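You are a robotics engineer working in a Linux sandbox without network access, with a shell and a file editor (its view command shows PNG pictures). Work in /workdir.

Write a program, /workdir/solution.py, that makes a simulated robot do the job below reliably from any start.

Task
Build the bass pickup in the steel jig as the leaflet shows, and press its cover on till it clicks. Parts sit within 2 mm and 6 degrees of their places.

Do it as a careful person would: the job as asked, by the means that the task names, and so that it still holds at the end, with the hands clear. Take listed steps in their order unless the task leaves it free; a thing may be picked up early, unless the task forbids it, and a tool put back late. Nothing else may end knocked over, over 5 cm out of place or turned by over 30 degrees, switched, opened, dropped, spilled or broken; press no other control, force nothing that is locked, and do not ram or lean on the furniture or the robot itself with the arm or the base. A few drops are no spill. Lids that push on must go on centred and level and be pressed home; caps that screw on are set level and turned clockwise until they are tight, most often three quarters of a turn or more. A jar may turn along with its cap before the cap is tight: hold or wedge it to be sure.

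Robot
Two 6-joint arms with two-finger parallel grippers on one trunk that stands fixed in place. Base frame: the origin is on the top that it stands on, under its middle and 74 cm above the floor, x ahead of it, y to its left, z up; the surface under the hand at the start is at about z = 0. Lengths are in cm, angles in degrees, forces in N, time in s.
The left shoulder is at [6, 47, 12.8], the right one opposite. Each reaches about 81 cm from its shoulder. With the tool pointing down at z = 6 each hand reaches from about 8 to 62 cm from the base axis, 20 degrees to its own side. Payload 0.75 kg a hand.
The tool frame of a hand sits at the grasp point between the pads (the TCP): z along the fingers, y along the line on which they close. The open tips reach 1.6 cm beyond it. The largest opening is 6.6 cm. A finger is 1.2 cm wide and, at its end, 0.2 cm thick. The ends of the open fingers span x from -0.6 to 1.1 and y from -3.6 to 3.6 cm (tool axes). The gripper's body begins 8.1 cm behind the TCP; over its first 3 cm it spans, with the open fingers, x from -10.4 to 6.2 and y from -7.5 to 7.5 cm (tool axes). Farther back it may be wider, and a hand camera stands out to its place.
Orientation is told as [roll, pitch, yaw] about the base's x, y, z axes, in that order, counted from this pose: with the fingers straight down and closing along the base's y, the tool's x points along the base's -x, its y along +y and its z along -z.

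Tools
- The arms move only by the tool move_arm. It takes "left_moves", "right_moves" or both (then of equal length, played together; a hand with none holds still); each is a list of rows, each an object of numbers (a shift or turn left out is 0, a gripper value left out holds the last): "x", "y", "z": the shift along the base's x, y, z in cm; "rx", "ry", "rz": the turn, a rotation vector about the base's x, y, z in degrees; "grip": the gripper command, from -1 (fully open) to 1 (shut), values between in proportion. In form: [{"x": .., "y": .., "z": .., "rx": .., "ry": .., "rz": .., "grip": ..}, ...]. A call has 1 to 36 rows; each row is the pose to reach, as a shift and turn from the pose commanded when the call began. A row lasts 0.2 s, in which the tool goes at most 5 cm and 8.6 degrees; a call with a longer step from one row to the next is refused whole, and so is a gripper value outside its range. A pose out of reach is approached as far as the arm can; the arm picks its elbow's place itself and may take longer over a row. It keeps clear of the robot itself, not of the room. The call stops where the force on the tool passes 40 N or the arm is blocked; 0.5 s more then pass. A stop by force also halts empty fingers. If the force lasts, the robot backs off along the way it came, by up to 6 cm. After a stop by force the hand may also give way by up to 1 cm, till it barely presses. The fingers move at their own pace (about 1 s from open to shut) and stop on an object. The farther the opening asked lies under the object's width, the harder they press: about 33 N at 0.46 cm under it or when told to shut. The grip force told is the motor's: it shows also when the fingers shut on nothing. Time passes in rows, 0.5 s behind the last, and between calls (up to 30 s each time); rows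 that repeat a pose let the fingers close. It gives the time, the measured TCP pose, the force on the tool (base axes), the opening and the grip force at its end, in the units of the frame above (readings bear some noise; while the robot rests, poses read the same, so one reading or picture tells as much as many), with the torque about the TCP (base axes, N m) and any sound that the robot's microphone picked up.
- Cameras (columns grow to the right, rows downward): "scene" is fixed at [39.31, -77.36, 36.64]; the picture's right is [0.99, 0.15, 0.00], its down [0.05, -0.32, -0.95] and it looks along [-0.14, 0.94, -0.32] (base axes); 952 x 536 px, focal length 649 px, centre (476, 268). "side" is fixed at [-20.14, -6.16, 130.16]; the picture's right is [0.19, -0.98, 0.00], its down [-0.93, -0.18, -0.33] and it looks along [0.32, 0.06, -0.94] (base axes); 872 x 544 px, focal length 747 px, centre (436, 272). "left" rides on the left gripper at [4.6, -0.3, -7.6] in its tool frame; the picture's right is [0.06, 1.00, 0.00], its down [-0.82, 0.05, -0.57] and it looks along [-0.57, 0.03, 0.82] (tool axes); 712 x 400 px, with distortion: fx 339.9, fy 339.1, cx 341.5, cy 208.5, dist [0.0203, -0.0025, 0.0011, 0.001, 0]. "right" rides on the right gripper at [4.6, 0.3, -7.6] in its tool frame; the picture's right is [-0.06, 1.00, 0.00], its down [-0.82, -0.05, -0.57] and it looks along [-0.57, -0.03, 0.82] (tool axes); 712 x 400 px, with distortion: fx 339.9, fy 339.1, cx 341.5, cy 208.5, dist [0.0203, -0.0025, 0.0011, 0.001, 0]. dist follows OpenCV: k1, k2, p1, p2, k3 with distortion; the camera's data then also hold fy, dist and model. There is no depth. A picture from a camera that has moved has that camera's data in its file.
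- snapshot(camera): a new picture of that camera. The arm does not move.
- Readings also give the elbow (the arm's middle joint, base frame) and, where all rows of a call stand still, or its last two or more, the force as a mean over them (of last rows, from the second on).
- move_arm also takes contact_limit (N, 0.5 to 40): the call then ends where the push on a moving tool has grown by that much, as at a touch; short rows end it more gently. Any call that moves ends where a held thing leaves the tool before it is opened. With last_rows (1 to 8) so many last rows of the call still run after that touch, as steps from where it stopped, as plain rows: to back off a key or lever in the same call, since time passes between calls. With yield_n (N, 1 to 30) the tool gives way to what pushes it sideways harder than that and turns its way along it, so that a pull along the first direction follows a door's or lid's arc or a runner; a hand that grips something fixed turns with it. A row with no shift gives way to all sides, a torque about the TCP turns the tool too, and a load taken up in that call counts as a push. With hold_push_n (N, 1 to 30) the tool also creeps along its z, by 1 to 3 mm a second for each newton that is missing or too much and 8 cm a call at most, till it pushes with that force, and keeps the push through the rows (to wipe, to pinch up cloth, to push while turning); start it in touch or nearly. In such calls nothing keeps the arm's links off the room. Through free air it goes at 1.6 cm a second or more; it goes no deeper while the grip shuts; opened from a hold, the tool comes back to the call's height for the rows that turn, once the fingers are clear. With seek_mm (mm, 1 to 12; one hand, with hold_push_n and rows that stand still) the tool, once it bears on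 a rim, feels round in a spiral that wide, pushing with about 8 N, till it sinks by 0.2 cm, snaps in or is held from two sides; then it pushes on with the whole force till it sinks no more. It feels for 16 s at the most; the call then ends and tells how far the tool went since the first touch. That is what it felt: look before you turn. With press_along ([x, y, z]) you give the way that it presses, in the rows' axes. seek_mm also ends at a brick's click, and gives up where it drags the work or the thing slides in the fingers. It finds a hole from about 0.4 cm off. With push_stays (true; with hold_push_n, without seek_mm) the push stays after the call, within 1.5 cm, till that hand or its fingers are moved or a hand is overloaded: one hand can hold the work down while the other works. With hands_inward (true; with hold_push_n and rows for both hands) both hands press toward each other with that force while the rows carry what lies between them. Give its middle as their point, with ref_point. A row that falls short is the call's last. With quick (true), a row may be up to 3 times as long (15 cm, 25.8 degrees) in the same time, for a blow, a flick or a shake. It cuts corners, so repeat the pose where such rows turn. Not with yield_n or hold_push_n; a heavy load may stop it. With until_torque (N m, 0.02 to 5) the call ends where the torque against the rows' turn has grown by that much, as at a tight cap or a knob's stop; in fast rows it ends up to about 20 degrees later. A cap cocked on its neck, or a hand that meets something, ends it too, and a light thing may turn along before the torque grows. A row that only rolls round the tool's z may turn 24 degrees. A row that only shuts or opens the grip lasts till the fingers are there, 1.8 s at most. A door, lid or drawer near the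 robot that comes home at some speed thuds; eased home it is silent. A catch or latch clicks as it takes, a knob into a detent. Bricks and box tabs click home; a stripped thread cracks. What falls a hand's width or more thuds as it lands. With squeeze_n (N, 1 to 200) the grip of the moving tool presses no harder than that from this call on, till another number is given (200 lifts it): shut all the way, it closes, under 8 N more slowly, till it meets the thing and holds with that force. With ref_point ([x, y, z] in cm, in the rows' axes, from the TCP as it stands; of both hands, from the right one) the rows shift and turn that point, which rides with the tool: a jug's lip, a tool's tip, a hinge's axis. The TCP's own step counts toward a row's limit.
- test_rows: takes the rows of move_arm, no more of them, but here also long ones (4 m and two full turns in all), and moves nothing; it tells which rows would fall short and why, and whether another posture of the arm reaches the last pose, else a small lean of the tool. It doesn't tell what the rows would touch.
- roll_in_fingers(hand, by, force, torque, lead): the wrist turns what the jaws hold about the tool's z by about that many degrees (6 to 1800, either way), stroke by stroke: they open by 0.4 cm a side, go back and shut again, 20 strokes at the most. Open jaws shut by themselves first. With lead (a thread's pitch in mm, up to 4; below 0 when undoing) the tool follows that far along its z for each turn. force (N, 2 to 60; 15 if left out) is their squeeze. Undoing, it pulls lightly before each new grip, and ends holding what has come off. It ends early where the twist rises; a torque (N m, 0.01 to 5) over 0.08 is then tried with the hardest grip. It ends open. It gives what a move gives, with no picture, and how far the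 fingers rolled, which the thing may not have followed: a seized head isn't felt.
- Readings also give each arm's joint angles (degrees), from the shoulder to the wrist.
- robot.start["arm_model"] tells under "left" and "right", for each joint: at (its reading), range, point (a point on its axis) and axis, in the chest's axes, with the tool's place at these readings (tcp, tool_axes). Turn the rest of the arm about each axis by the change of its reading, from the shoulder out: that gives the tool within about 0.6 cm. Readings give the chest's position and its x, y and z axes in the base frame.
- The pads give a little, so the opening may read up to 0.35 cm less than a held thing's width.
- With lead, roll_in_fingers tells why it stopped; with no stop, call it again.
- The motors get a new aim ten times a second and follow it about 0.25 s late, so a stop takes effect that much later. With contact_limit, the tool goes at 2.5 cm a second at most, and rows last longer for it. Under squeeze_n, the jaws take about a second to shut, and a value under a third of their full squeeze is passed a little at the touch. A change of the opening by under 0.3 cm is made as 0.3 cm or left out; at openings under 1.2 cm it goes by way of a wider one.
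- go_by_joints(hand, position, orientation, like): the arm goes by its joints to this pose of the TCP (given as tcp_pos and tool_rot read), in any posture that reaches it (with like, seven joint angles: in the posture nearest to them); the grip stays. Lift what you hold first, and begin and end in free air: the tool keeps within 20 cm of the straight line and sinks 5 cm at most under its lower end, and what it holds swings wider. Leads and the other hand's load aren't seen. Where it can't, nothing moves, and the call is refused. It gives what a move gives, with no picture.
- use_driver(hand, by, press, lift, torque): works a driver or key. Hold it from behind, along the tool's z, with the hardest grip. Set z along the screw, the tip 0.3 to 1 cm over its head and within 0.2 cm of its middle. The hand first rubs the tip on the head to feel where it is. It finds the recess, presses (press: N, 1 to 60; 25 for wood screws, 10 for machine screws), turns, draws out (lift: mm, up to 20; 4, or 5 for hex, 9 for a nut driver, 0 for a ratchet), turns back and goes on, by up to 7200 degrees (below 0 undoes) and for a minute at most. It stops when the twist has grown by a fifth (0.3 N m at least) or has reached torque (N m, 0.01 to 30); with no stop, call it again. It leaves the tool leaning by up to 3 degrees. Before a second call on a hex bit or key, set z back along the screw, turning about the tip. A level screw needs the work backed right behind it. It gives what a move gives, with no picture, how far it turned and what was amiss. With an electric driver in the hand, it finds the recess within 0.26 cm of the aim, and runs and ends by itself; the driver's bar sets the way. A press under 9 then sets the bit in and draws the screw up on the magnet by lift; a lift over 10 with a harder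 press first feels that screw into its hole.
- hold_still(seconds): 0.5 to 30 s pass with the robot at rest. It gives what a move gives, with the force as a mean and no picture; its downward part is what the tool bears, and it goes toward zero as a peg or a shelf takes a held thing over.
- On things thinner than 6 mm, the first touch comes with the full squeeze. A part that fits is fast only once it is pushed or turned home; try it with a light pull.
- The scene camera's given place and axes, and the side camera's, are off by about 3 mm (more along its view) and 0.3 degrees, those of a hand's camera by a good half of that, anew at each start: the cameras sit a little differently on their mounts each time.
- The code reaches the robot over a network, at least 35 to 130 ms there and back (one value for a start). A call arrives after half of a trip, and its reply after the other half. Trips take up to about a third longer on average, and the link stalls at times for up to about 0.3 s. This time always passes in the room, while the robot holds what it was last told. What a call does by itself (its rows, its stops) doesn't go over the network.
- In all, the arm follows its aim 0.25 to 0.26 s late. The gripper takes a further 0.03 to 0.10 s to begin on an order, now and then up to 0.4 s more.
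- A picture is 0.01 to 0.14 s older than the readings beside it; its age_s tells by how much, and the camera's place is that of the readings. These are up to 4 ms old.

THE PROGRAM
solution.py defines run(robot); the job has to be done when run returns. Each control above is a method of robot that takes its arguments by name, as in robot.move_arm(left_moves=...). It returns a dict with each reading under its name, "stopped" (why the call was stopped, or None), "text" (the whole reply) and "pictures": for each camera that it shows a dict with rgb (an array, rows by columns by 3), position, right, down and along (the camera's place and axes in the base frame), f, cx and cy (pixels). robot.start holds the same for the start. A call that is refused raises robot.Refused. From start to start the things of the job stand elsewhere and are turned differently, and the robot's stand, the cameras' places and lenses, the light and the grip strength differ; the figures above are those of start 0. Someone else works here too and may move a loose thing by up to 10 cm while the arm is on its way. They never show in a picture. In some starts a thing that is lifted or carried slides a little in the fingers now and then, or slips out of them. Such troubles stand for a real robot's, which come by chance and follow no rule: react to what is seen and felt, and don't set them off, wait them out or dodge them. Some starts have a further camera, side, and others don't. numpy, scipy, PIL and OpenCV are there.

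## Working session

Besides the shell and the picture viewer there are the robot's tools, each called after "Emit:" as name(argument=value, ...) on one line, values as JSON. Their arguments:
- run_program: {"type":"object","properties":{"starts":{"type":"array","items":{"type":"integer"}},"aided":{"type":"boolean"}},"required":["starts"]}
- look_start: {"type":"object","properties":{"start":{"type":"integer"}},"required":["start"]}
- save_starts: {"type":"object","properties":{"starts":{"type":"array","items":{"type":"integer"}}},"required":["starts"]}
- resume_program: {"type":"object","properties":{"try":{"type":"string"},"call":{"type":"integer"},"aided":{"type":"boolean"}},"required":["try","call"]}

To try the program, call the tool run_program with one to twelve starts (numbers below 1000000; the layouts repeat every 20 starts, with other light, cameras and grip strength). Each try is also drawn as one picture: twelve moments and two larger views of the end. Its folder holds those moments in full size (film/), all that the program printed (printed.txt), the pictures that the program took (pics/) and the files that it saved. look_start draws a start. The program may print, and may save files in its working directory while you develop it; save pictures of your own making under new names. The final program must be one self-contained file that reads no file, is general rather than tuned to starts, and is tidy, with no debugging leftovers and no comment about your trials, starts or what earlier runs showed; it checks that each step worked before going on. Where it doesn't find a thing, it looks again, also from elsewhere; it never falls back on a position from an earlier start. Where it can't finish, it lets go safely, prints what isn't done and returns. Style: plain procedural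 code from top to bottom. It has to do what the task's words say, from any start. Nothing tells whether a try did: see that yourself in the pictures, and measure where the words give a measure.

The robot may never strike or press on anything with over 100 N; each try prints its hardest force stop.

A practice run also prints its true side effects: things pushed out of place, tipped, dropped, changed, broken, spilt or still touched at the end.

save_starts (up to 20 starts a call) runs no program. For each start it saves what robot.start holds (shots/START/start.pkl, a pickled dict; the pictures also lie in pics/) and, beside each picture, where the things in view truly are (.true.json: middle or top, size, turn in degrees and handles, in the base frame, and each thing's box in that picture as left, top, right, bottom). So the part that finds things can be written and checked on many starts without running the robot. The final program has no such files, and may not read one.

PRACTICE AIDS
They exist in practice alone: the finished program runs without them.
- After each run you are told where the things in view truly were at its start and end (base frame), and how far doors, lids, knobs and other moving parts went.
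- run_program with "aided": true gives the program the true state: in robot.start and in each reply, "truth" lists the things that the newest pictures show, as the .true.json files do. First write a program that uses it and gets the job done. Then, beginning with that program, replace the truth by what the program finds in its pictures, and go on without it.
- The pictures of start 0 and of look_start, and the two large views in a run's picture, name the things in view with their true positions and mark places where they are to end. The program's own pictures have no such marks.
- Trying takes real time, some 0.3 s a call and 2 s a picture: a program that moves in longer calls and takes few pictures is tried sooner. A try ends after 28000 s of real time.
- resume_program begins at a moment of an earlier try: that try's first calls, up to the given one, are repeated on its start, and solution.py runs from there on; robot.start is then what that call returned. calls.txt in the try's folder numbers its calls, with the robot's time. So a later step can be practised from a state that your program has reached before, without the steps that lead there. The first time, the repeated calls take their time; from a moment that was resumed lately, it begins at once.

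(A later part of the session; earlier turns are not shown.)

```bash
cd /workdir; cat parts/p1_geometry* parts/p2*
```

```text
"""Builds the bass pickup in its jig: base plate, two bars, two coils, eight poles, cover.

Lengths are in cm. A pose is a 4 x 4 matrix. A part's frame sits in the middle of its
underside, with x along its length and z up.
"""
import cv2
import numpy as np
from scipy.spatial.transform import Rotation

SIDE = {"left": 1, "right": -1}
TOOL_DOWN = np.diag([-1.0, 1.0, -1.0, 1.0])
UPPER_ARM, FOREARM, HAND, ELBOW_SET = 30.594, 30.0, 20.0, 11.31

state = {}
arms = {}


class Trouble(Exception):
    """A step did not go as planned."""


# ---------------------------------------------------------------- poses

def turn(axis, degrees):
    """Poses turned about axis 0, 1 or 2."""
    angle = np.radians(degrees)
    pose = np.tile(np.eye(4), np.shape(angle) + (1, 1))
    i, j = (axis + 1) % 3, (axis + 2) % 3
    pose[..., i, i] = pose[..., j, j] = np.cos(angle)
    pose[..., j, i] = np.sin(angle)
    pose[..., i, j] = -np.sin(angle)
    return pose


def shift(x=0.0, y=0.0, z=0.0):
    offset = np.stack(np.broadcast_arrays(x, y, z), -1)
    pose = np.tile(np.eye(4), offset.shape[:-1] + (1, 1))
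    pose[..., :3, 3] = offset
    return pose


def invert(pose):
    return np.linalg.inv(pose)


def apply(pose, points):
    return np.asarray(points) @ np.swapaxes(pose[..., :3, :3], -1, -2) + pose[..., None, :3, 3]


def from_twist(twist):
    """The pose for a shift and a rotation vector (radians)."""
    pose = shift(*twist[:3])
    pose[:3, :3] = cv2.Rodrigues(np.array(twist[3:], float))[0]
    return pose


def to_twist(pose):
    return np.concatenate([pose[..., :3, 3], Rotation.from_matrix(pose[..., :3, :3]).as_rotvec()], -1)


def heading(pose):
    return np.degrees(np.arctan2(pose[1, 0], pose[0, 0]))


def tilt(pose):
    return np.degrees(np.arccos(np.clip(pose[..., 2, 2], -1, 1)))


def unit(vector):
    return vector / (np.linalg.norm(vector, axis=-1, keepdims=True) + 1e-12)


def grid(*axes):
    return [a.ravel() for a in np.meshgrid(*axes, indexing="ij")]


# ---------------------------------------------------------------- arm model

def shoulder(hand):
    return shift(6, 47 * SIDE[hand], 12.8)


def forward(hand, q):
    """The tool pose that six joint angles give on an ideal arm."""
    q, sign = np.moveaxis(q, -1, 0), -SIDE[hand]
    return (shoulder(hand) @ turn(2, sign * q[0]) @ turn(1, q[1] + ELBOW_SET) @ shift(z=UPPER_ARM)
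            @ turn(1, q[2] - ELBOW_SET) @ shift(z=FOREARM) @ turn(2, sign * q[3]) @ turn(1, q[4])
            @ turn(2, sign * q[5]) @ shift(z=HAND))


def backward(hand, tool):
    """The joint angles of an ideal arm for a tool pose."""
    x, y, z = np.moveaxis(tool[..., :3, 3] - HAND * tool[..., :3, 2] - shoulder(hand)[:3, 3], -1, 0)
    bend = np.arccos(np.clip((x * x + y * y + z * z - UPPER_ARM ** 2 - FOREARM ** 2)
                             / (2 * UPPER_ARM * FOREARM), -1, 1))
    lean = np.arctan2(np.hypot(x, y), z) - np.arctan2(FOREARM * np.sin(bend), UPPER_ARM + FOREARM * np.cos(bend))
    waist, lean, bend = np.degrees([np.arctan2(y, x), lean, bend])
    wrist = turn(1, -lean - bend) @ turn(2, -waist) @ tool
    roll, spin = np.degrees([np.arctan2(wrist[..., 1, 2], wrist[..., 0, 2]),
                             np.arctan2(wrist[..., 2, 1], -wrist[..., 2, 0])])
    sign = -SIDE[hand]
    return np.stack([sign * waist, lean - ELBOW_SET, bend + ELBOW_SET, sign * roll, tilt(wrist), sign * spin], -1)


def weight_load(q):
    """How hard the arm's own weight loads the shoulder and the elbow (about 1 at work)."""
    elbow = np.sin(np.radians(q[..., 1] + q[..., 2]))
    return np.stack([0.92 * np.sin(np.radians(q[..., 1] + ELBOW_SET)) + 0.6 * elbow, elbow], -1)


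# What is unknown about each arm, with its likely size: six joint offsets and the bending of
# two joints (degrees), then the twists of the arm's foot and of its camera.
ARM_DOUBT = np.array([2, 1, 1, 3, 2, 4, 0.5, 0.5,
                      0.15, 0.15, 0.15, 0.002, 0.002, 0.002,
                      0.2, 0.2, 0.35, 0.004, 0.004, 0.004])


def joint_error(q, errors):
    error = errors[:6] + np.zeros_like(q)
    error[..., 1:3] += errors[6:8] * (weight_load(q) - 1)
    return error


def foot_error(hand, errors):
    return shoulder(hand) @ from_twist(errors[8:14]) @ invert(shoulder(hand))


def tool_pose(hand, q, errors=None):
    """Where the tool truly is when the joints read q."""
    errors = arms[hand]["errors"] if errors is None else errors
    return foot_error(hand, errors) @ forward(hand, q + joint_error(q, errors))


def joints_for(hand, tool):
    """What the joints read when the tool truly is at this pose."""
    errors = arms[hand]["errors"]
    q = backward(hand, invert(foot_error(hand, errors)) @ tool)
    return q - joint_error(q - errors[:6], errors)


def camera_mount(hand, errors=None):
    errors = arms[hand]["errors"] if errors is None else errors
    return arms[hand]["mount"] @ from_twist(errors[14:])


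def camera_pose(view):
    return tool_pose(view["hand"], view["q"]) @ camera_mount(view["hand"])


def jig_pose(place=None):
    x, y, yaw = state["jig"] if place is None else place
    return shift(x, y) @ turn(2, yaw)


def sighting_misses(values):
    """How far each sighting is, in its own doubt, from what a guess of the jig's place and the arms' errors gives."""
    misses = []
    for hand, errors in zip(SIDE, values[3:].reshape(2, -1)):
        to_camera = invert(camera_mount(hand, errors))
        for seen, weight in arms[hand]["finger sightings"]:
            misses.append(weight @ to_twist(invert(seen) @ to_camera))
        if arms[hand]["jig sightings"]:
            q, seen, weight = (np.array(column) for column in zip(*arms[hand]["jig sightings"]))
            expected = to_camera @ invert(tool_pose(hand, q, errors)) @ jig_pose(values[:3])
            misses.append((weight @ to_twist(invert(seen) @ expected)[..., None])[..., 0])
    return np.vstack(misses)


def calibrate():
    """Updates the jig's place and the errors of both arms, trusting a sighting the less the worse it fits."""
    values = np.concatenate([state["jig"]] + [arms[hand]["errors"] for hand in SIDE])
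    scale = np.concatenate([[30, 30, 100], ARM_DOUBT, ARM_DOUBT])
    for _ in range(2):
        misses = sighting_misses(values).ravel()
        slope = np.array([sighting_misses(values + step).ravel() - misses for step in np.diag(scale * 1e-5)]) / 1e-5
        astray, step = np.append([0, 0, 0], values[3:]) / scale, np.zeros(len(values))
        for _ in range(6):
            trust = np.repeat((1 + np.square(misses - step @ slope).reshape(-1, 6).sum(1) / 40) ** -0.5, 6)
            step = np.linalg.solve(slope * trust @ slope.T + np.eye(len(values)), slope * trust @ misses + astray)
        values = values - scale * step
    state["jig"] = values[:3]
    for hand, errors in zip(SIDE, values[3:].reshape(2, -1)):
        arms[hand]["errors"] = errors


# ---------------------------------------------------------------- motion

WIDEST = 6.6
JOINT_LOW = np.array([-65, -90, 24, -150, 12, -172])
JOINT_HIGH = np.array([76.4, 66, 170, 150, 123, 172])
FARTHEST_LOW, FARTHEST_HIGH = JOINT_LOW - 4, JOINT_HIGH + [0.4, 2, 4, 4, 2, 2]


def read_pose(hand):
    reply = state["reply"]
    pose = shift(*reply[hand + "_tcp_pos"])
    pose[:3, :3] = Rotation.from_euler("xyz", reply[hand + "_tool_rot"], degrees=True).as_matrix()
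    return pose @ TOOL_DOWN


def read_joints(hand):
    return backward(hand, read_pose(hand))


def read_opening(hand):
    return state["reply"][hand + "_gripper_width"]


def tool_now(hand):
    return tool_pose(hand, read_joints(hand))


def slack(q):
    """The command lead that just bears the arm's weight, and the further lead that friction takes up."""
    load = weight_load(q)[0]
    return np.array([0, -0.95 * load, -0.4, 0, 0, 0]), np.array([0.03, 0.45 + 0.5 * abs(load), 0.12, 0, 0, 0])


def as_row(start, pose):
    step = np.concatenate([pose[:3, 3] - start[:3, 3], np.degrees(to_twist(pose @ invert(start))[3:])])
    return dict(zip(("x", "y", "z", "rx", "ry", "rz"), map(float, step)))


def set_command(hand, q):
    """Sends the arm to q outright, after which the pose that it is commanded to is known."""
    pose = forward(hand, q)
    angles = Rotation.from_matrix((pose @ TOOL_DOWN)[:3, :3]).as_euler("xyz", degrees=True)
    state["reply"] = state["robot"].go_by_joints(hand=hand, position=pose[:3, 3].tolist(), orientation=angles.tolist())
    arms[hand].update(command=q, lead=np.zeros(6), way=np.zeros(6))


def back_off(hand):
    """Lifts the hand a little after a call that left its commanded pose unknown."""
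    state["reply"] = state["robot"].move_arm(**{hand + "_moves": [{"z": z} for z in (1.0, 2.5, 4.0, 4.0)]})
    q = np.clip(read_joints(hand), JOINT_LOW, JOINT_HIGH - 1)
    set_command(hand, q + slack(q)[0])


def send(hand, commands, opening=None, **options):
    """Plays joint commands as rows of tool poses."""
    arm, poses = arms[hand], []
    start, last = forward(hand, arm["command"]), arm["command"]
    for command in commands:
        path = forward(hand, np.linspace(last, command, 13))
        step = np.linalg.norm(to_twist(invert(path[:-1]) @ path[1:]).reshape(-1, 2, 3), axis=2)
        count = int(12 * (step / [4.5, 0.125]).max()) + 1
        poses += list(forward(hand, np.linspace(last, command, count + 1)[1:]))
        last = command
    while poses:
        rows = []
        for pose in poses[:36]:
            row = as_row(start, pose)
            if np.linalg.norm([row["rx"], row["ry"], row["rz"]]) > 80:
                break
            rows.append(row if opening is None else dict(row, grip=float(1 - 2 * min(opening, WIDEST) / WIDEST)))
        reply = state["reply"] = state["robot"].move_arm(**{hand + "_moves": rows}, **options)
        start, poses = poses[len(rows) - 1], poses[len(rows):]
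        if reply["stopped"] or "out of reach" in reply["text"] or \
                np.linalg.norm(read_pose(hand)[:3, 3] - start[:3, 3]) > 4:
            arm["refused"].append(read_joints(hand))
            back_off(hand)
            raise Trouble("the %s arm was stopped: %s" % (hand, reply["stopped"] or "it fell short"))
    arm["command"] = last


def follow(hand, path, opening=None, learn=0.5):
    """Moves through joint readings, leading each joint by its sag and friction.

    The move ends with a small shake of the shoulder's command, which lets the joints come to
    rest close to their aim. What they still miss is added to the lead.
    """
    arm, last, commands = arms[hand], read_joints(hand), []
    for q in path:
        arm["way"] = np.where(abs(q - last) > 0.02, np.sign(q - last), arm["way"] * [1, 0, 1, 1, 1, 1])
        sag, friction = slack(q)
        way = arm["way"][1]
        lead = sag + arm["lead"] + arm["way"] * friction + [0, arm["shoulder lead"][way], 0, 0, 0, 0]
        if way and not commands:
            commands.append(last + lead)
        commands.append(q + lead)
        last = q
    rest, shake = commands[-1].copy(), np.array([0, 0.4, 0, 0, 0, 0])
    rest[1] = last[1] + sag[1]
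    commands = commands + commands[-1:] if way else commands[:-1]
    send(hand, commands + [rest - shake, rest + shake, rest], opening)
    miss = learn * np.clip(last - read_joints(hand), -0.5, 0.5)
    arm["lead"] = np.clip(arm["lead"] + miss * [1, 0, 1, 1, 1, 1], -0.8, 0.8)
    if way:
        arm["shoulder lead"][way] = np.clip(arm["shoulder lead"][way] + miss[1], -1, 1)


def reachable(q):
    return np.all((q > FARTHEST_LOW) & (q < FARTHEST_HIGH), -1)


def glide(hand, goal, opening=None, pace=1.5, learn=0.5):
    """Moves the tool along a straight line and slows down toward its end."""
    start = tool_now(hand)
    twist = to_twist(invert(start) @ goal)
    count = int(max(np.linalg.norm(twist[:3]) / pace, np.linalg.norm(twist[3:]) / 0.08)) + 2
    shares = 1 - (1 - np.arange(1, count + 1) / count) ** 1.6
    path = joints_for(hand, np.array([start @ from_twist(twist * share) for share in shares]))
    if not reachable(path[-1]):
        raise Trouble("the %s arm cannot reach there" % hand)
    follow(hand, np.clip(path, FARTHEST_LOW, FARTHEST_HIGH), opening, learn)


def settle(hand, goal, point, across, upright, tries=2):
    """Creeps until a point that rides with the tool is where the goal pose puts it.

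    Small errors are left to the light joints, since the shoulder sticks. Returns the miss.
    """
    point = np.append(point, 1)
    weight = np.array([1, 1, 0.6, 2, 2, 4])

    def gap(tools, tool):
        return np.concatenate([((tools - tool) @ point)[..., :3], to_twist(tools @ invert(tool))[..., 3:]], -1)

    for attempt in range(tries + 1):
        q = read_joints(hand)
        tool = tool_pose(hand, q)
        miss = gap(goal, tool)
        if attempt == tries or (np.hypot(*miss[:2]) + 3 * max(abs(miss[5]) - 0.004, 0) < across
                                and abs(miss[2]) < upright and np.hypot(*miss[3:5]) < 0.025):
            return miss
        slope = (gap(tool_pose(hand, q + 0.01 * np.eye(6)), tool) / 0.01 * weight).T
        step = np.linalg.solve(slope, miss * weight)
        if abs(step[1]) < 0.3:
            step = np.insert(np.linalg.lstsq(np.delete(slope, 1, 1), miss * weight, rcond=None)[0], 1, 0)
            step *= 0.6 if np.linalg.norm(miss[:3]) < 0.12 else 0.8
        step = np.clip(step, -3, 3)
        sag = slack(q)
        kept = arms[hand]["command"] - q - sag[0] - arms[hand]["way"] * sag[1]
        arms[hand]["lead"] = np.clip(kept * [1, 0, 1, 1, 1, 1], -0.8, 0.8)
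        follow(hand, [np.minimum(q + step, FARTHEST_HIGH)], learn=0.5 if step[1] else 0)


def set_opening(hand, opening, rows=4, **options):
    send(hand, [arms[hand]["command"]] * rows, opening, **options)


def wake(robot):
    state.clear()
    state.update(robot=robot, reply=robot.start, things=[], built=[], boards=[], offset=np.eye(4),
                 leaflet=(MAP_X[-1], MAP_Y[0], MAP_Y[-1]))
    for hand in SIDE:
        arms[hand] = {"errors": np.zeros(len(ARM_DOUBT)), "shoulder lead": {-1: -0.2, 0: 0.0, 1: -0.1},
                      "mount": invert(read_pose(hand)) @ picture_pose(robot.start["pictures"][hand]),
                      "finger sightings": [], "jig sightings": [], "refused": [], "table tone": np.array([-0.24, -0.2, 4.7])}
    for hand in SIDE:
        q = read_joints(hand)
        set_command(hand, q + slack(q)[0])
```

```bash
cd /workdir; cat parts/p5*
```

```text
# ---------------------------------------------------------------- planning

GRIP_DEPTH = {"plate": 0.45, "bar": 0.36, "coil": 0.4, "pole": 0.55, "lying pole": 0.72, "cover": 0.9}
GRIP_SPOTS = {"plate": {-4.0: 0, 4.0: 0.5}, "bar": {0.0: 0, -0.8: 0.8, 0.8: 0.8},
              "coil": {-1.0: 0, 0.5: 0.2, -2.5: 0.5, 2.5: 0.9}, "pole": {0.0: 0},
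              "lying pole": {0.0: 0, -0.3: 0.2, 0.3: 0.2, -0.55: 0.5, 0.55: 0.5},
              "cover": {-3.2: 0, -1.0: 1.0, 1.0: 1.2, 3.2: 1.2}}
GAP_TO_TAKE, GAP_TO_LET_GO = 1.1, 0.5
STANDING_PITCH = 36
PITCHES = {"pole": [*range(-32, 33, 8), 36, 40], "lying pole": [-24, -12, 0, 12, 24, STANDING_PITCH]}
DETOUR = 4
POCKET_FLOOR = 1.75


def work_pose():
    """The frame of the work: the jig's, but for how the base plate sits in the play of its pocket."""
    return jig_pose() @ state["offset"]


def seat_of(kind, number):
    """Where a part belongs, in the frame of the work."""
    x, y, z = {"plate": (0, 0, 0), "bar": (0, ROWS[number % 2], FLOOR), "coil": (0, ROWS[number % 2], LEDGE + 0.1),
               "pole": (HOLES[number % 4], ROWS[number // 4], LEDGE), "cover": (0, 0, 0.25)}[kind]
    return shift(x, y, POCKET_FLOOR + z)


def gripper_points(opening):
    """Points on the fingers, and on the rest of the gripper, in the tool frame."""
    up, across, outer, side = grid([0, 0.4, 0.8, 1.3, 2, 3, 4.5], [0, 0.5, 1], [0, 1], [1, -1])
    fingers = np.c_[(1 - across) * (TIP_BACK[0] - 0.42 * up) + across * (TIP_FRONT[0] + 0.2 * up),
                    side * (opening / 2 + outer * (0.22 + 0.42 * up)), 1.6 - up]
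    corners = ((2.9, opening / 2 + 3.2, -4), (-2.5, opening / 2 + 3.2, -4), (3, 7.5, -8.1), (-4.3, 7.5, -8.1),
               (-7, 5, -8.6), (-10.5, 4, -9.1), (-11.4, 4, -11.8), (5.3, 2.5, -7.4), (6.2, 2.5, -8.7))
    return fingers, np.array([(x, y, z) for x, half, z in corners for y in np.linspace(-half, half, int(half) + 1)])


def obstacles(skip=None):
    """Everything on the table but one thing, as poses with boxes."""
    boxes = [(pose, block(0, 0, *half - 0.25, -1, BOARD)) for pose, half in state["boards"]]
    if "jig" in state:
        boxes.append((jig_pose(), block(0, 0, 7.2, 4.5, -1, 2)))
    posed = [(thing["kind"], thing["pose"]) for thing in state["things"] if thing is not skip]
    for kind, pose in posed + [(kind, work_pose() @ seat_of(kind, number)) for kind, number in state["built"]]:
        boxes += [(pose, box) for box in MODELS[kind]["blocks"]]
    return boxes


def before_leaflet(points):
    return (state["leaflet"][0] + LEAFLET_LEAN * points[..., 2] - points[..., 0]) / np.hypot(1, LEAFLET_LEAN)


def room_at(points, skip=None, reach=2):
    """How far points are from the things on the table, as far as that is within reach."""
    beside = np.maximum(state["leaflet"][1] - points[..., 1], points[..., 1] - state["leaflet"][2])
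    room = np.minimum(np.maximum(before_leaflet(points), beside) - 0.5, np.hypot(points[..., 0], points[..., 1]) - 5.5)
    low, high = points.reshape(-1, 3).min(0), points.reshape(-1, 3).max(0)
    for pose, box in obstacles(skip):
        corners = apply(pose, block_corners(np.array(box)))
        if np.all(corners.min(0) < high + reach) and np.all(corners.max(0) > low - reach):
            local = apply(invert(pose), points)
            room = np.minimum(room, np.maximum(box[:3] - local, local - box[3:]).max(-1))
    return room


def room_around(tools, opening, skip=None):
    """How much free room the gripper has at each of some poses."""
    fingers, rest = gripper_points(opening)
    points = apply(tools, np.vstack([fingers, rest]))
    room = np.minimum(points[..., 2], room_at(points, skip))
    return np.minimum(room[..., :len(fingers)].min(-1), room[..., len(fingers):].min(-1) - 0.7)


def room_at_foot(hand, q, opening):
    """How far the gripper stays from the zone round its arm's foot that the robot keeps clear."""
    room, folded = np.full(len(q), np.inf), q[:, 2] > 132
    points = apply(forward(hand, q[folded]), np.vstack(gripper_points(opening)))
    radius, height = np.hypot(points[..., 0] - 6, points[..., 1] - 47 * SIDE[hand]), points[..., 2]
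    room[folded] = np.minimum(np.maximum(radius - 10.8, height - 8.4), np.maximum(radius - 4.3, height - 15)).min(-1)
    return room


def posture_cost(hand, tools, opening=WIDEST):
    """Grows as the arm nears its limits at a pose or just above it, and is endless beyond them."""
    cost = 0
    for lift in (0, 2.5):
        q = joints_for(hand, shift(z=lift) @ tools)
        room = (np.minimum(q - JOINT_LOW, JOINT_HIGH - q) / [2.5, 8, 28, 20, 8, 10])
        at_foot = (room_at_foot(hand, q * (room.min(-1, keepdims=True) > 0), opening) + 0.3) / 2.2
        strain = (np.clip(1 - np.c_[room, at_foot], 0, 1) ** 2) @ [1, 1, 1, 1, 1, 1, 4]
        cost = cost + np.where((room.min(-1) > 0) & (at_foot > 0), strain, np.inf)
        for refused in arms[hand]["refused"]:
            cost = cost + 3 * np.exp(-np.square((q - refused) / [8, 10, 10, 20, 12, 30]).sum(-1))
    return cost


def crowding_cost(room):
    return np.where(room > 0.06, np.clip(1 - room / 0.7, 0, 1) ** 2 * 2, np.inf)


def spins(kind):
    return np.arange(0, 360, 15 if kind == "pole" else 180)


def grasp_pose(kind, spin, spot, pitch, roll):
    """The tool's pose in the frame of the part that it pinches."""
    height = (SIZE[kind][2] - GRIP_DEPTH[kind]
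              + 0.35 * (abs(np.sin(np.radians(pitch))) - SIZE[kind][1] * abs(np.sin(np.radians(roll)))))
    return turn(2, spin) @ shift(spot, 0, height) @ turn(0, roll) @ turn(1, pitch) @ TOOL_DOWN @ shift(*-PINCH)


def plan_placing(hand, kind, grasp, seat):
    """The cost of the best way to bring a held part to its seat, and the turn of the part about the seat for it."""
    spin, lean = grid(spins(kind), [0] if kind == "pole" else [0, 2.5, 5])
    level = shift(*-seat[:3, 3]) @ seat
    turns = invert(level) @ turn(1, lean) @ level @ turn(2, spin)
    tools = seat @ turns @ grasp
    room = room_around(shift(z=0.7) @ tools, SIZE[kind][1] + GAP_TO_LET_GO)
    cost = posture_cost(hand, tools) + 0.3 * crowding_cost(room) + (lean / 3.5) ** 2
    if kind == "pole":
        cost += 0.4 * (tools[:, :3, 1] @ seat[:3, 0]) ** 2
    return cost.min(), turns[cost.argmin()]


def ways_to_hold(kind, seat):
    """For each hand, spot and pitch: the cost of holding a part so, and that of bringing it to its seat so."""
    ways = {}
    for hand in SIDE:
        for spot, cost in GRIP_SPOTS[kind].items():
            for pitch in PITCHES.get(kind, range(-32, 33, 8)):
                holding = cost + ((pitch - (8 if kind == "pole" else 2)) / 26) ** 2
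                if kind != "lying pole":
                    ways[hand, spot, pitch] = holding, plan_placing(hand, kind, grasp_pose(kind, 0, spot, pitch, 0), seat)[0]
                elif pitch != STANDING_PITCH or spot == 0:
                    ways[hand, spot, pitch] = -1.5 if pitch == STANDING_PITCH else holding, 0
    return ways


def plan_grasp(thing, seat, keep=None):
    """The best hand, grasp and opening for taking a thing. A kept plan is left only for a much better one.

    A grasp that does not get the part to its seat costs the detour of putting it down and taking it anew.
    """
    kind, plans = thing["kind"], []
    ways = ways_to_hold(kind, seat)
    detour = min(placing for _, placing in ways.values()) + DETOUR
    openings = np.minimum(SIZE[kind][1] + np.array([GAP_TO_TAKE, 0.6, 0]), WIDEST)
    for hand in SIDE:
        options = np.array([(*way[1:], holding + min(placing, detour)) for way, (holding, placing) in ways.items() if way[0] == hand])
        spin, option, roll = grid(spins(kind), np.arange(len(options)), [0] if "pole" in kind else np.arange(-20, 21, 5))
        spot, pitch, cost = options[option].T
        grasps = grasp_pose(kind, spin, spot, pitch, roll)
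        tools = thing["pose"] @ grasps
        wide, narrow, shut = (room_around(tools, opening, thing) for opening in openings)
        crowding = np.array([crowding_cost(np.minimum(wide, shut)), crowding_cost(np.minimum(narrow, shut)) + 1.5])
        cost = (cost + (roll / 6.5) ** 2 + crowding.min(0) + posture_cost(hand, tools, openings[0])
                + 0.4 * (hand != state["working"]) + 0.5 * (tools[:, 1, 3] * SIDE[hand] < -20))
        if keep and keep[0] == hand:
            cost -= 0.8 * np.exp(-(np.linalg.norm(to_twist(invert(keep[1]) @ tools)[:, 3:], axis=1) / 0.25) ** 2)
        best = cost.argmin()
        plans.append((cost[best], hand, grasps[best], openings[crowding[:, best].argmin()]))
    cost, *plan = min(plans, key=lambda plan: plan[0])
    if not np.isfinite(cost):
        raise Trouble("neither hand can take the %s where it lies" % kind)
    return plan


def clear_place(kind, holds):
    """The best pose on the bare table for a part that is to be held there by each of some hands and grasps."""
    x, y, yaw = grid(np.arange(9, 50, 2.0), np.arange(-40, 44, 2.0), np.arange(0, 360, 30))
    poses, here = shift(x, y) @ turn(2, yaw), tool_now(holds[0][0])
    room = room_at(poses[:, :3, 3], reach=99) - SIZE[kind][0] / 2
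    cost = np.where(on_table(x, y) & (room > 1.2), np.clip(1 - room / 4, 0, 1), np.inf)
    cost += np.hypot(x - here[0, 3], y - here[1, 3]) / 30
    for hand, grasp in holds:
        cost += np.where(y * SIDE[hand] > -18, posture_cost(hand, poses @ grasp), np.inf)
    best = np.argsort(cost)[:1500]
    cost = cost[best] + sum(crowding_cost(room_around(shift(z=0.3) @ poses[best] @ grasp, SIZE[kind][1] + GAP_TO_TAKE) - 0.3)
                            for _, grasp in holds)
    if not np.isfinite(cost.min()):
        raise Trouble("there is no room to put the %s down" % kind)
    return poses[best[cost.argmin()]]


def raised(tools, points):
    """The poses lifted until the gripper and its load pass over the table's things and clear of the leaflet."""
    tops = [apply(pose, block_corners(np.array(box)))[:, 2].max() for pose, box in obstacles()]
    points = apply(tools, points)
    lift = np.maximum(max(tops + [3.4]) + 1 - points[..., 2],
                      (1.2 - before_leaflet(points)) * np.hypot(1, LEAFLET_LEAN) / LEAFLET_LEAN)
    return shift(z=np.clip(lift.max(-1), 0, 22)) @ tools


def within_limits(q):
    return np.clip(q, JOINT_LOW, JOINT_HIGH)


def travel(hand, goal, opening=None, load=None):
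    """Lifts the tool, takes it across by its joints and lowers it to a pose."""
    points = np.vstack(gripper_points(max(opening or 0, read_opening(hand))) + (() if load is None else (load,)))
    start = tool_now(hand)
    ends = within_limits(joints_for(hand, raised(np.array([start, goal]), points)))
    length = np.linalg.norm(to_twist(invert(start) @ goal)[:3])
    count = int(max(length / 3.8, abs(ends[1] - ends[0]).max() / 6)) + 2
    across = raised(tool_pose(hand, np.linspace(*ends, count + 1)), points)
    rise, sink = ([shift(*(high - low)[:3, 3] * share) @ low for share in (0.15, 0.5, 0.85) if high[2, 3] > low[2, 3] + 0.5]
                  for low, high in ((start, across[0]), (goal, across[-1])))
    follow(hand, within_limits(joints_for(hand, np.array(rise + list(across) + sink[::-1] + [goal]))), opening, learn=0.3)


def viewpoint(x, y, z, pitch, yaw=0):
    return shift(x, y, z) @ turn(2, yaw) @ turn(1, pitch) @ TOOL_DOWN


def park(hand):
    travel(hand, viewpoint(20, 41 * SIDE[hand], 22, 20))


def take_turn(hand):
    """Makes room for one hand by parking the other."""
    if state.get("working", hand) != hand:
        park(state["working"])
    state["working"] = hand
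```

```bash
cd /workdir; cat parts/p7*
```

```text
# ---------------------------------------------------------------- taking and putting down

def outline(kind, pose):
    return apply(pose, block_corners(np.array(block(0, 0, SIZE[kind][0] / 2, SIZE[kind][1] / 2, 0, SIZE[kind][2]))))


def holds(hand, kind):
    return -0.45 < read_opening(hand) - SIZE[kind][1] < 0.3


def turned_about(pose, pivot, axis, angles):
    return pose @ shift(*pivot) @ turn(axis, np.array(angles)) @ shift(*-np.array(pivot))


def see_again(view, thing):
    """Finds a loose thing again in a close view. Returns how far it is from where it was taken to be."""
    kind, camera, before = thing["kind"], camera_pose(view), middle_of(thing)
    expected = invert(camera) @ thing["pose"]
    if "pole" in kind:
        matches = [match for seen, match in spot_poles(view, thing["pose"][2, 3])
                   if seen == kind and np.linalg.norm((match["pose"] - expected)[:3, 3]) < 1.6]
    else:
        top, lean = (0, 0, SIZE[kind][2]), thing.get("lean", 0.02 if kind == "bar" else 0.1)
        poses = turned_about(expected, top, 0, (0, -15, 15, -30, 30) if kind == "coil" else (0,))
        match = locate(view, MODELS[kind], poses, [0.5, 0.5, 0.35, lean, lean, 0.08], int(300 / expected[2, 3]), 2 * len(poses), top)
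        matches = [match] if match["share"] > 0.55 and match["count"] > 0.3 * len(MODELS[kind]["edges"]) else []
    if not matches:
        return np.inf
    update(thing, camera @ matches[0]["pose"], spread_of(view, kind, matches[0]))
    return np.linalg.norm(middle_of(thing) - before)


def rest_on_level(thing):
    """A pole's height is hard to see, but it rests either on the table or on a board."""
    height, spread = thing["pose"][2, 3], thing["spread"]
    if "pole" in thing["kind"] and height < BOARD + 0.6:
        gain = spread[:3, 2] / (spread[2, 2] + 0.1 ** 2)
        thing["pose"] = thing["pose"] @ shift(*gain * ((BOARD if height > BOARD / 2 else 0) - height))


def approach(thing, seat):
    """Goes to a thing and looks at it from closer and closer. Returns the hand, grasp and opening for it."""
    kept, sure = None, False
    for _ in range(7):
        hand, grasp, opening = plan_grasp(thing, seat, kept)
        tool = thing["pose"] @ grasp
        near = kept and kept[0] == hand and np.linalg.norm(to_twist(invert(kept[1]) @ tool) * [1, 1, 1, 5, 5, 5]) < 2.5
        if near and sure:
            return hand, grasp, opening
        cramped = room_at_foot(hand, joints_for(hand, tool[None]), WIDEST)[0] < 1
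        if near:
            glide(hand, thing["pose"] @ shift(z=1.8) @ grasp, opening if cramped else max(opening, 3.4))
        else:
            take_turn(hand)
            if cramped:
                set_opening(hand, opening)
            travel(hand, shift(z=6) @ tool, opening if cramped else WIDEST)
        view = look(hand)
        change = see_again(view, thing)
        if change > 2:
            break
        if near:
            rest_on_level(thing)
        else:
            notice([view], skip=thing)
        kept, sure = (hand, tool), near and change < 0.4
    forget(thing)
    look_about(middle_of(thing))
    raise Trouble("the %s is not where it was" % thing["kind"])


def pick_up(thing, seat):
    """Takes a thing. What is held is noted as the hand, the kind of part and the tool's pose in its frame."""
    kind = thing["kind"]
    hand, grasp, opening = approach(thing, seat)
    set_opening(hand, opening, 2)
    glide(hand, thing["pose"] @ shift(z=0.7) @ grasp)
    glide(hand, thing["pose"] @ grasp, pace=0.5)
    settle(hand, thing["pose"] @ grasp, PINCH, 0.12, 0.12, 3)
    reached = turn(2, np.degrees(np.arctan2(grasp[0, 1], grasp[1, 1]))) @ invert(thing["pose"]) @ tool_now(hand)
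    spot, _, height = apply(reached, [PINCH])[0]
    forget(thing)
    state["held"] = hand, kind, viewpoint(spot, 0, height, np.degrees(np.arcsin(reached[2, 0]))) @ shift(*-PINCH)
    set_opening(hand, 0)
    if not holds(hand, kind):
        raise Trouble("the fingers missed the %s" % kind)


def let_go(gap):
    hand, kind, _ = state.pop("held")
    set_opening(hand, min(max(SIZE[kind][1], read_opening(hand)) + gap, WIDEST))
    glide(hand, shift(z=3.5) @ tool_now(hand))


def put_down(*later):
    """Sets what is held on a clear patch of the table, where it can be taken with a later hand and grasp."""
    hand, kind, grasp = state["held"]
    place = clear_place(kind, [(hand, grasp), *later])
    travel(hand, shift(z=1.2) @ place @ grasp, load=outline(kind, invert(grasp)))
    glide(hand, shift(z=-0.05) @ place @ grasp, pace=0.35)
    settle(hand, place @ grasp, invert(grasp)[:3, 3], 0.3, 0.12)
    if not holds(hand, kind):
        raise Trouble("the %s slipped out of the fingers" % kind)
    let_go(0.8)
    state["things"].append({"kind": kind, "pose": place, "spread": np.diag([0.4, 0.4, 0.1, 0.02, 0.02, 0.1]) ** 2, "merit": 1})


def stand_up():
    """Stands a pole that was taken lying. If the hand could not lean far enough for that, lays it where it can."""
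    hand, kind, grasp = state["held"]
    if tilt(grasp @ TOOL_DOWN) > STANDING_PITCH - 6:
        state["held"] = hand, "pole", shift(z=0.9) @ turn(1, -90) @ shift(z=-0.475) @ grasp
        put_down()
    else:
        put_down((hand, grasp_pose(kind, 0, 0, STANDING_PITCH, 0)))


def choose(kind, seat):
    """The surest loose part of this kind that a hand can take. Looks over the table again while there is none."""
    for attempt in range(4):
        if attempt:
            state["things"] = [thing for thing in state["things"] if kind not in thing["kind"] or "lean" in thing]
            search(kind, attempt)
        for thing in sorted(loose(kind), key=lambda thing: ("lean" not in thing, thing["kind"] != kind, -thing["merit"])):
            try:
                plan_grasp(thing, seat)
                return thing
            except Trouble as trouble:
                print(trouble)
                for other in state["things"]:
                    if kind not in other["kind"] and np.linalg.norm(middle_of(other) - middle_of(thing)) < 6:
                        forget(other)
    return None


# ---------------------------------------------------------------- seeing the work

PLAY = shift(*grid([-0.12, 0, 0.12], [-0.12, 0, 0.12]))


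def moved_model(shape, pose):
    edges = shape["edges"]
    corners = [apply(pose, block_corners(box)) for box in shape["blocks"]]
    return model([np.c_[apply(pose, edges[:, :3]), edges[:, 3:6] @ pose[:3, :3].T, edges[:, 6:]]],
                 [[*points.min(0), *points.max(0)] for points in corners])


def work_model(names):
    """The edges of the jig or of built parts in the frame of the work, hidden by all that stands there."""
    shapes = {step: moved_model(MODELS[step[0]], seat_of(*step)) for step in state["built"]}
    shapes["jig"] = moved_model(MODELS["jig"], invert(state["offset"]))
    edges = np.vstack([shapes[name]["edges"] for name in names])
    return model([edges[edges[:, 2] > 1.95]], np.vstack([shape["blocks"] for shape in shapes.values()]), PLAY)


def is_clear(match):
    return match["count"] > 20 and match["share"] > 0.5


def note_offset(change, share=1.0):
    """Notes that the base plate sits a little differently in the jig than was thought."""
    pose = state["offset"] @ from_twist(to_twist(change) * share)
    state["offset"] = shift(*np.clip(pose[:2, 3], -0.17, 0.17)) @ turn(2, np.clip(heading(pose), -2, 2))


def see_work(view, kind, seat, pose):
    """The work's pose in the camera's frame, going by the part that bears a seat and leaving out the one at a pose."""
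    view, built = without(view, [outline(kind, pose)], 5), state["built"]
    expected = invert(camera_pose(view)) @ work_pose()
    shape, doubt = work_model(["jig"] + built), np.array([0.2, 0.2, 0.1, 0.006, 0.006, 0.01])
    whole = track(view, shape, [expected], doubt, 14)
    if not is_clear(whole):
        whole = max(whole, locate(view, shape, [expected], 3 * doubt, 44), key=merit)
    if whole["share"] < 0.35 or whole["count"] < 15:
        raise Trouble("the work in the jig cannot be made out")
    if not built:
        return whole["pose"]
    shape, doubt = work_model(built), [0.1, 0.1, 0.02, 0.002, 0.002, 0.012]
    parts = unslipped(view, shape, fit(view, shape, whole["pose"], doubt, reaches=(3, 2, 2)), doubt)
    if not is_clear(parts):
        return whole["pose"]
    jig = fit(view, work_model(["jig"]), whole["pose"], doubt)
    if is_clear(jig):
        note_offset(invert(jig["pose"]) @ parts["pose"], 0.5)
    bearers = [("coil", int(seat[1, 3] < 0))] if kind == "pole" else [step for step in built if step[0] != "bar"]
    bearer = fit(view, work_model(bearers), parts["pose"], [0.04, 0.04, 0.01, 0.001, 0.001, 0.006], reaches=(3, 2, 2))
    return (bearer if is_clear(bearer) else parts)["pose"]


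def see_seated(view, kind, seat):
    """The pose of a part at or near its seat, in the seat's frame, or None if it does not show there."""
    work = see_work(view, kind, seat, invert(camera_pose(view)) @ work_pose() @ seat)
    around = moved_model(work_model(["jig"]), invert(seat))["blocks"]
    shape = dict(MODELS[kind], blocks=np.vstack([MODELS[kind]["blocks"], around]))
    match = track(view, shape, [work @ seat], [0.3, 0.3, 0.3, 0.06, 0.06, 0.06], 20, (0, 0, SIZE[kind][2]))
    return invert(work @ seat) @ match["pose"] if match["share"] > 0.55 else None


def sits_well(kind, error):
    """Whether every end of a part is close to where it belongs."""
    ends = np.array([[x, y, 2] for x, y in ((1, 0), (-1, 0), (0, 1), (0, -1))]) * SIZE[kind] / 2
    miss = apply(error, ends) - ends
    sideways, upward = {"coil": (0.3, 0.42), "cover": (0.3, 0.55)}.get(kind, (0.2, 0.22))
    return abs(miss[:, :2]).max() < sideways and miss[:, 2].max() < upward


def holds_pole(view, seat):
    """Whether a hole in a coil shows the bright end of a pole rather than its dark depth. None if it is hidden."""
    pose = see_work(view, "pole", seat, invert(camera_pose(view)) @ work_pose() @ seat) @ seat
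    lights = []
    for points in (np.vstack([edge_circle(0, 0, 1.8, radius, 12) for radius in (0.12, 0.28)]), edge_circle(0, 0, 1.4, 0.85, 24)):
        pixels = project(view, apply(pose, points[:, :3]))
        free = is_free(view, pixels)
        if free.mean() < 0.7:
            return None
        x, y = np.round(pixels[free]).astype(int).T
        lights.append(view["image"][y, x].mean(1))
    return bool(np.percentile(lights[0], 30) > 0.7 * np.median(lights[1]))


def is_seated(view, kind, number):
    if kind == "pole":
        return holds_pole(view, seat_of(kind, number))
    error = see_seated(view, kind, seat_of(kind, number))
    return error is not None and sits_well(kind, error)


def review(kind):
    """Looks down on the work and, where two views agree, corrects the list of built parts of a kind."""
    doubted = [(kind, number) for number in range(NEEDED[kind]) if kind == "pole" or (kind, number) not in state["built"]]
    for aside in (-2, 2):
        views = look_at(state["jig"][0], state["jig"][1] + aside, 11)
        doubted = [step for step in doubted for view in views if is_seated(view, *step) == (step not in state["built"])]
        if not doubted:
            return
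    state["built"] = [step for step in STEPS if (step in state["built"]) != (step in doubted)]


# ---------------------------------------------------------------- building

# The heights over its seat at which a part has to pass something closely.
RIMS = {"plate": [0.25], "bar": [0.38], "coil": [0.75], "pole": [1.4], "cover": [2.2, 0.9]}
STEPS = [(kind, number) for kind in ("plate", "bar", "coil", "pole", "cover") for number in range(NEEDED[kind])]


def see_held(view):
    """Measures anew how the held part sits in the fingers."""
    hand, kind, grasp = state["held"]
    pinch, mount = apply(grasp, [PINCH])[0], camera_mount(hand)
    if kind == "pole":
        shape, pitches, doubt = HELD_POLE, (0, -10, 10, -20, 20, -32, 32), [0.2, 0.03, 0.12, 0.02, 0.06, 0.005]
    else:
        shape, pitches, doubt = MODELS[kind], (0, -7, 7, -14, 14), [0.25, 0.05, 0.15, 0.05, 0.06, 0.03]
    match = track(view, shape, turned_about(invert(grasp @ mount), pinch, 1, pitches), doubt, 20, pinch)
    if match["share"] < 0.5:
        raise Trouble("the %s cannot be made out in the fingers" % kind)
    state["held"] = hand, kind, invert(mount @ match["pose"])


def pole_has_shifted(view):
    hand, _, grasp = state["held"]
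    expected, top = invert(grasp @ camera_mount(hand)), (0, 0, 1.8)
    match = fit(view, POLE_TOP, expected, [0.1, 0.03, 0.03, 0.01, 0.01, 0.005], top, (4, 3, 2))
    return match["share"] < 0.4 or np.linalg.norm(apply(match["pose"], [top]) - apply(expected, [top])) > 0.1


def take_aim(seat, measure, wary=False):
    """Looks at the held part and its seat. Returns the seat's pose and the part's miss, sideways and upward."""
    hand, kind, _ = state["held"]
    view = look(hand)
    if not holds(hand, kind):
        raise Trouble("the %s slipped out of the fingers" % kind)
    if measure:
        see_held(view)
    part = invert(state["held"][2] @ camera_mount(hand))
    aim = see_work(view, kind, seat, part) @ seat
    miss = to_twist(invert(aim) @ part)
    sideways = np.hypot(*miss[:2]) + abs(miss[5]) * max(SIZE[kind][0] - 1, 0) / 2
    return camera_pose(view) @ aim, np.inf if wary and pole_has_shifted(view) else sideways, miss[2]


def release_height(seat):
    """How far over its seat the held part is when the opening fingers just have room."""
    _, kind, grasp = state["held"]
    lifts = np.arange(0, 1.1, 0.04)
    free = room_around(shift(z=lifts) @ work_pose() @ seat @ grasp, SIZE[kind][1] + GAP_TO_LET_GO) > 0.1
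    if not free.any() or lifts[np.argmax(free)] > RIMS[kind][-1] + 0.15:
        raise Trouble("the %s is held so that the fingers have no room" % kind)
    return lifts[np.argmax(free)]


def first_stop(seat):
    """The tool's pose for a first look: over the seat or, for a pole, with the jig's bright steel behind it."""
    hand, kind, grasp = state["held"]
    part = shift(z=RIMS[kind][0] + 1.2) @ seat
    if kind == "pole":
        middle, eye = part[:3, 3] + [0, 0, 0.9], (part @ grasp @ camera_mount(hand))[:3, 3]
        behind = eye + (middle - eye) * (eye[2] - 2) / (eye[2] - middle[2])
        aside = shift(y=np.sign(seat[1, 3]) * 3.5 - behind[1]) @ part
        if reachable(joints_for(hand, work_pose() @ aside @ grasp)):
            part = aside
    return work_pose() @ part @ grasp


def lower(seat, aim, rim, wary):
    """Lowers the held part. Returns its height once it is past a rim or would drop past it, and None if it catches."""
    hand, kind, grasp = state["held"]
    depth = max(release_height(seat), rim - 0.55)
    glide(hand, shift(z=depth) @ aim @ grasp, pace=0.3, learn=0)
    for step in range(3):
        aim, sideways, height = take_aim(seat, kind != "pole", wary)
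        grasp = state["held"][2]
        if (height < rim - 0.27 and sideways < 0.22) or \
                (depth > rim - 0.45 and height < rim + 0.1 and sideways < 0.08 + 0.015 * step):
            return height
        if step == 2 or sideways > (0.14 if kind == "pole" else 0.35):
            break
        if kind != "pole" and sideways > 0.08:
            settle(hand, shift(z=height) @ aim @ grasp, invert(grasp)[:3, 3], 0.04, 1, 1)
        if height > depth + 0.2 and (kind == "pole" or sideways < 0.08 or height > rim + 0.1):
            glide(hand, shift(z=depth - height) @ tool_now(hand), pace=0.3, learn=0)
    glide(hand, shift(z=max(rim + 0.7 - height, 0.3)) @ tool_now(hand), pace=0.6)
    return None


def pass_rim(seat, rim):
    """Lines the held part up by what the camera shows and lowers it past a rim. Returns its height then."""
    hand, kind, _ = state["held"]
    for attempt in range(5):
        if attempt and kind == "pole":
            glide(hand, first_stop(seat))
        aim, sideways, height = take_aim(seat, True)
        wary = kind == "pole" and attempt < 3
        for step in range(3):
            if sideways == np.inf or (sideways < 0.08 + 0.02 * step and height < rim + 0.6):
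                break
            grasp = state["held"][2]
            hover = shift(z=rim + 0.35) @ aim @ grasp
            if sideways > 0.3 or height > rim + 0.6:
                glide(hand, hover, pace=0.5)
            settle(hand, hover, invert(grasp)[:3, 3], 0.06, 0.22)
            aim, sideways, height = take_aim(seat, kind != "pole", wary)
        if sideways > 0.25:
            glide(hand, shift(z=0.5) @ tool_now(hand))
            continue
        height = lower(seat, aim, rim, wary)
        if height is not None:
            return height
    raise Trouble("the %s does not go into its seat" % kind)


def insert(seat):
    """Carries the held part to its seat, lowers it in and lets go."""
    hand, kind, grasp = state["held"]
    seat = seat @ plan_placing(hand, kind, grasp, work_pose() @ seat)[1]
    travel(hand, first_stop(seat), load=outline(kind, invert(grasp)))
    for rim in RIMS[kind]:
        height = pass_rim(seat, rim)
    lift = release_height(seat)
    if lift + 0.2 < height < rim - 0.27 and kind != "cover":
        glide(hand, shift(z=lift - height) @ tool_now(hand), pace=0.35, learn=0)
    let_go(GAP_TO_LET_GO)


def look_for_lost(kind, place):
    if np.linalg.norm(place[:2] - state["jig"][:2]) < 12:
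        review(kind)
    look_about(place)


def inspect(kind, number):
    """Checks the part that was just let go. One that sits badly is listed as a loose thing again."""
    hand, seat = state["working"], seat_of(kind, number)
    set_opening(hand, WIDEST)
    view = look(hand)
    error = (np.eye(4) if holds_pole(view, seat) else None) if kind == "pole" else see_seated(view, kind, seat)
    if error is None:
        look_for_lost(kind, (work_pose() @ seat)[:3, 3])
        raise Trouble("the %s does not show in its seat" % kind)
    if not sits_well(kind, error):
        state["things"].append({"kind": kind, "pose": work_pose() @ seat @ error, "merit": 1, "lean": 0.1,
                                "spread": np.diag([0.2, 0.2, 0.2, 0.1, 0.1, 0.05]) ** 2})
        raise Trouble("the %s sits badly" % kind)
    if kind == "plate":
        note_offset(error)
    state["built"].append((kind, number))
    if kind == "pole" and not missing(kind):
        review(kind)


def free_hand():
    """After some trouble: puts down what is still held, or looks for what was lost."""
    if "held" in state:
        hand, kind, _ = state["held"]
        if holds(hand, kind):
            put_down()
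        else:
            place = tool_now(hand)[:3, 3]
            let_go(GAP_TO_TAKE)
            look_for_lost(kind.split()[-1], place)


def steps_left():
    return [step for step in STEPS if step not in state["built"]]


def fit_part(kind, number):
    """Takes a loose part of this kind and puts it in its seat, or first where it is better to take.

    Returns whether there was such a part.
    """
    seat = work_pose() @ seat_of(kind, number)
    thing = choose(kind, seat)
    if thing is None:
        return False
    pick_up(thing, seat)
    ways = ways_to_hold(kind, seat)
    if thing["kind"] == "lying pole":
        stand_up()
    elif plan_placing(*state["held"], seat)[0] > min(placing for _, placing in ways.values()) + DETOUR + 1:
        hand, spot, pitch = min(ways, key=lambda way: sum(ways[way]))
        put_down((hand, grasp_pose(kind, 0, spot, pitch, 0)))
    else:
        insert(seat_of(kind, number))
        inspect(kind, number)
    return True


def build():
    """Fits the parts in their order, and goes on after troubles for as long as the work gains ground."""
    most, rounds = 0, 0
    while rounds < 12:
        try:
            free_hand()
            if not steps_left() or not fit_part(*steps_left()[0]):
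                return
        except Trouble as trouble:
            print(trouble)
        rounds = 0 if len(state["built"]) > most else rounds + 1
        most = max(most, len(state["built"]))


def press_cover():
    """Presses on the middle of the cover with the shut fingertips. Returns whether it clicked."""
    seat = work_pose() @ seat_of("cover", 0)
    spin, pitch = grid([0, 180, 90, 270], [0, -8, 8, -16, 16, -24, 24])
    presses = shift(z=SIZE["cover"][2]) @ turn(2, spin) @ turn(1, pitch) @ TOOL_DOWN @ shift(*-PINCH)
    tools = seat @ presses
    cost = (pitch / 12) ** 2 + 0.5 * (spin % 180 > 0) + crowding_cost(room_around(shift(z=1) @ tools, 0))
    costs = {hand: cost + posture_cost(hand, tools) + 0.4 * (hand != state["working"]) for hand in SIDE}
    hand = min(costs, key=lambda hand: costs[hand].min())
    best = costs[hand].argmin()
    take_turn(hand)
    for force in (22, 26, 30):
        travel(hand, shift(z=3) @ tools[best], WIDEST)
        view = look(hand)
        cover = track(view, MODELS["cover"], [invert(camera_pose(view)) @ seat], [0.3, 0.3, 0.3, 0.03, 0.03, 0.03], 20)
        set_opening(hand, 0)
        glide(hand, shift(z=0.1) @ camera_pose(view) @ cover["pose"] @ presses[best], pace=0.6)
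        state["reply"] = state["robot"].move_arm(**{hand + "_moves": [{"z": 0}] * 20}, hold_push_n=force)
        sound = str(state["reply"].get("heard"))
        back_off(hand)
        if "snap" in sound or "click" in sound:
            return True
    return False


def run(robot):
    wake(robot)
    try:
        survey()
        build()
        free_hand()
        if steps_left():
            print("Not done:", ", ".join("%s %d" % (kind, number + 1) for kind, number in steps_left()))
        elif press_cover():
            print("The pickup is built and its cover has clicked home.")
        else:
            print("Not done: the cover was pressed, but no click was heard.")
    except Trouble as trouble:
        print("Not done:", trouble)
    park(state["working"])
```

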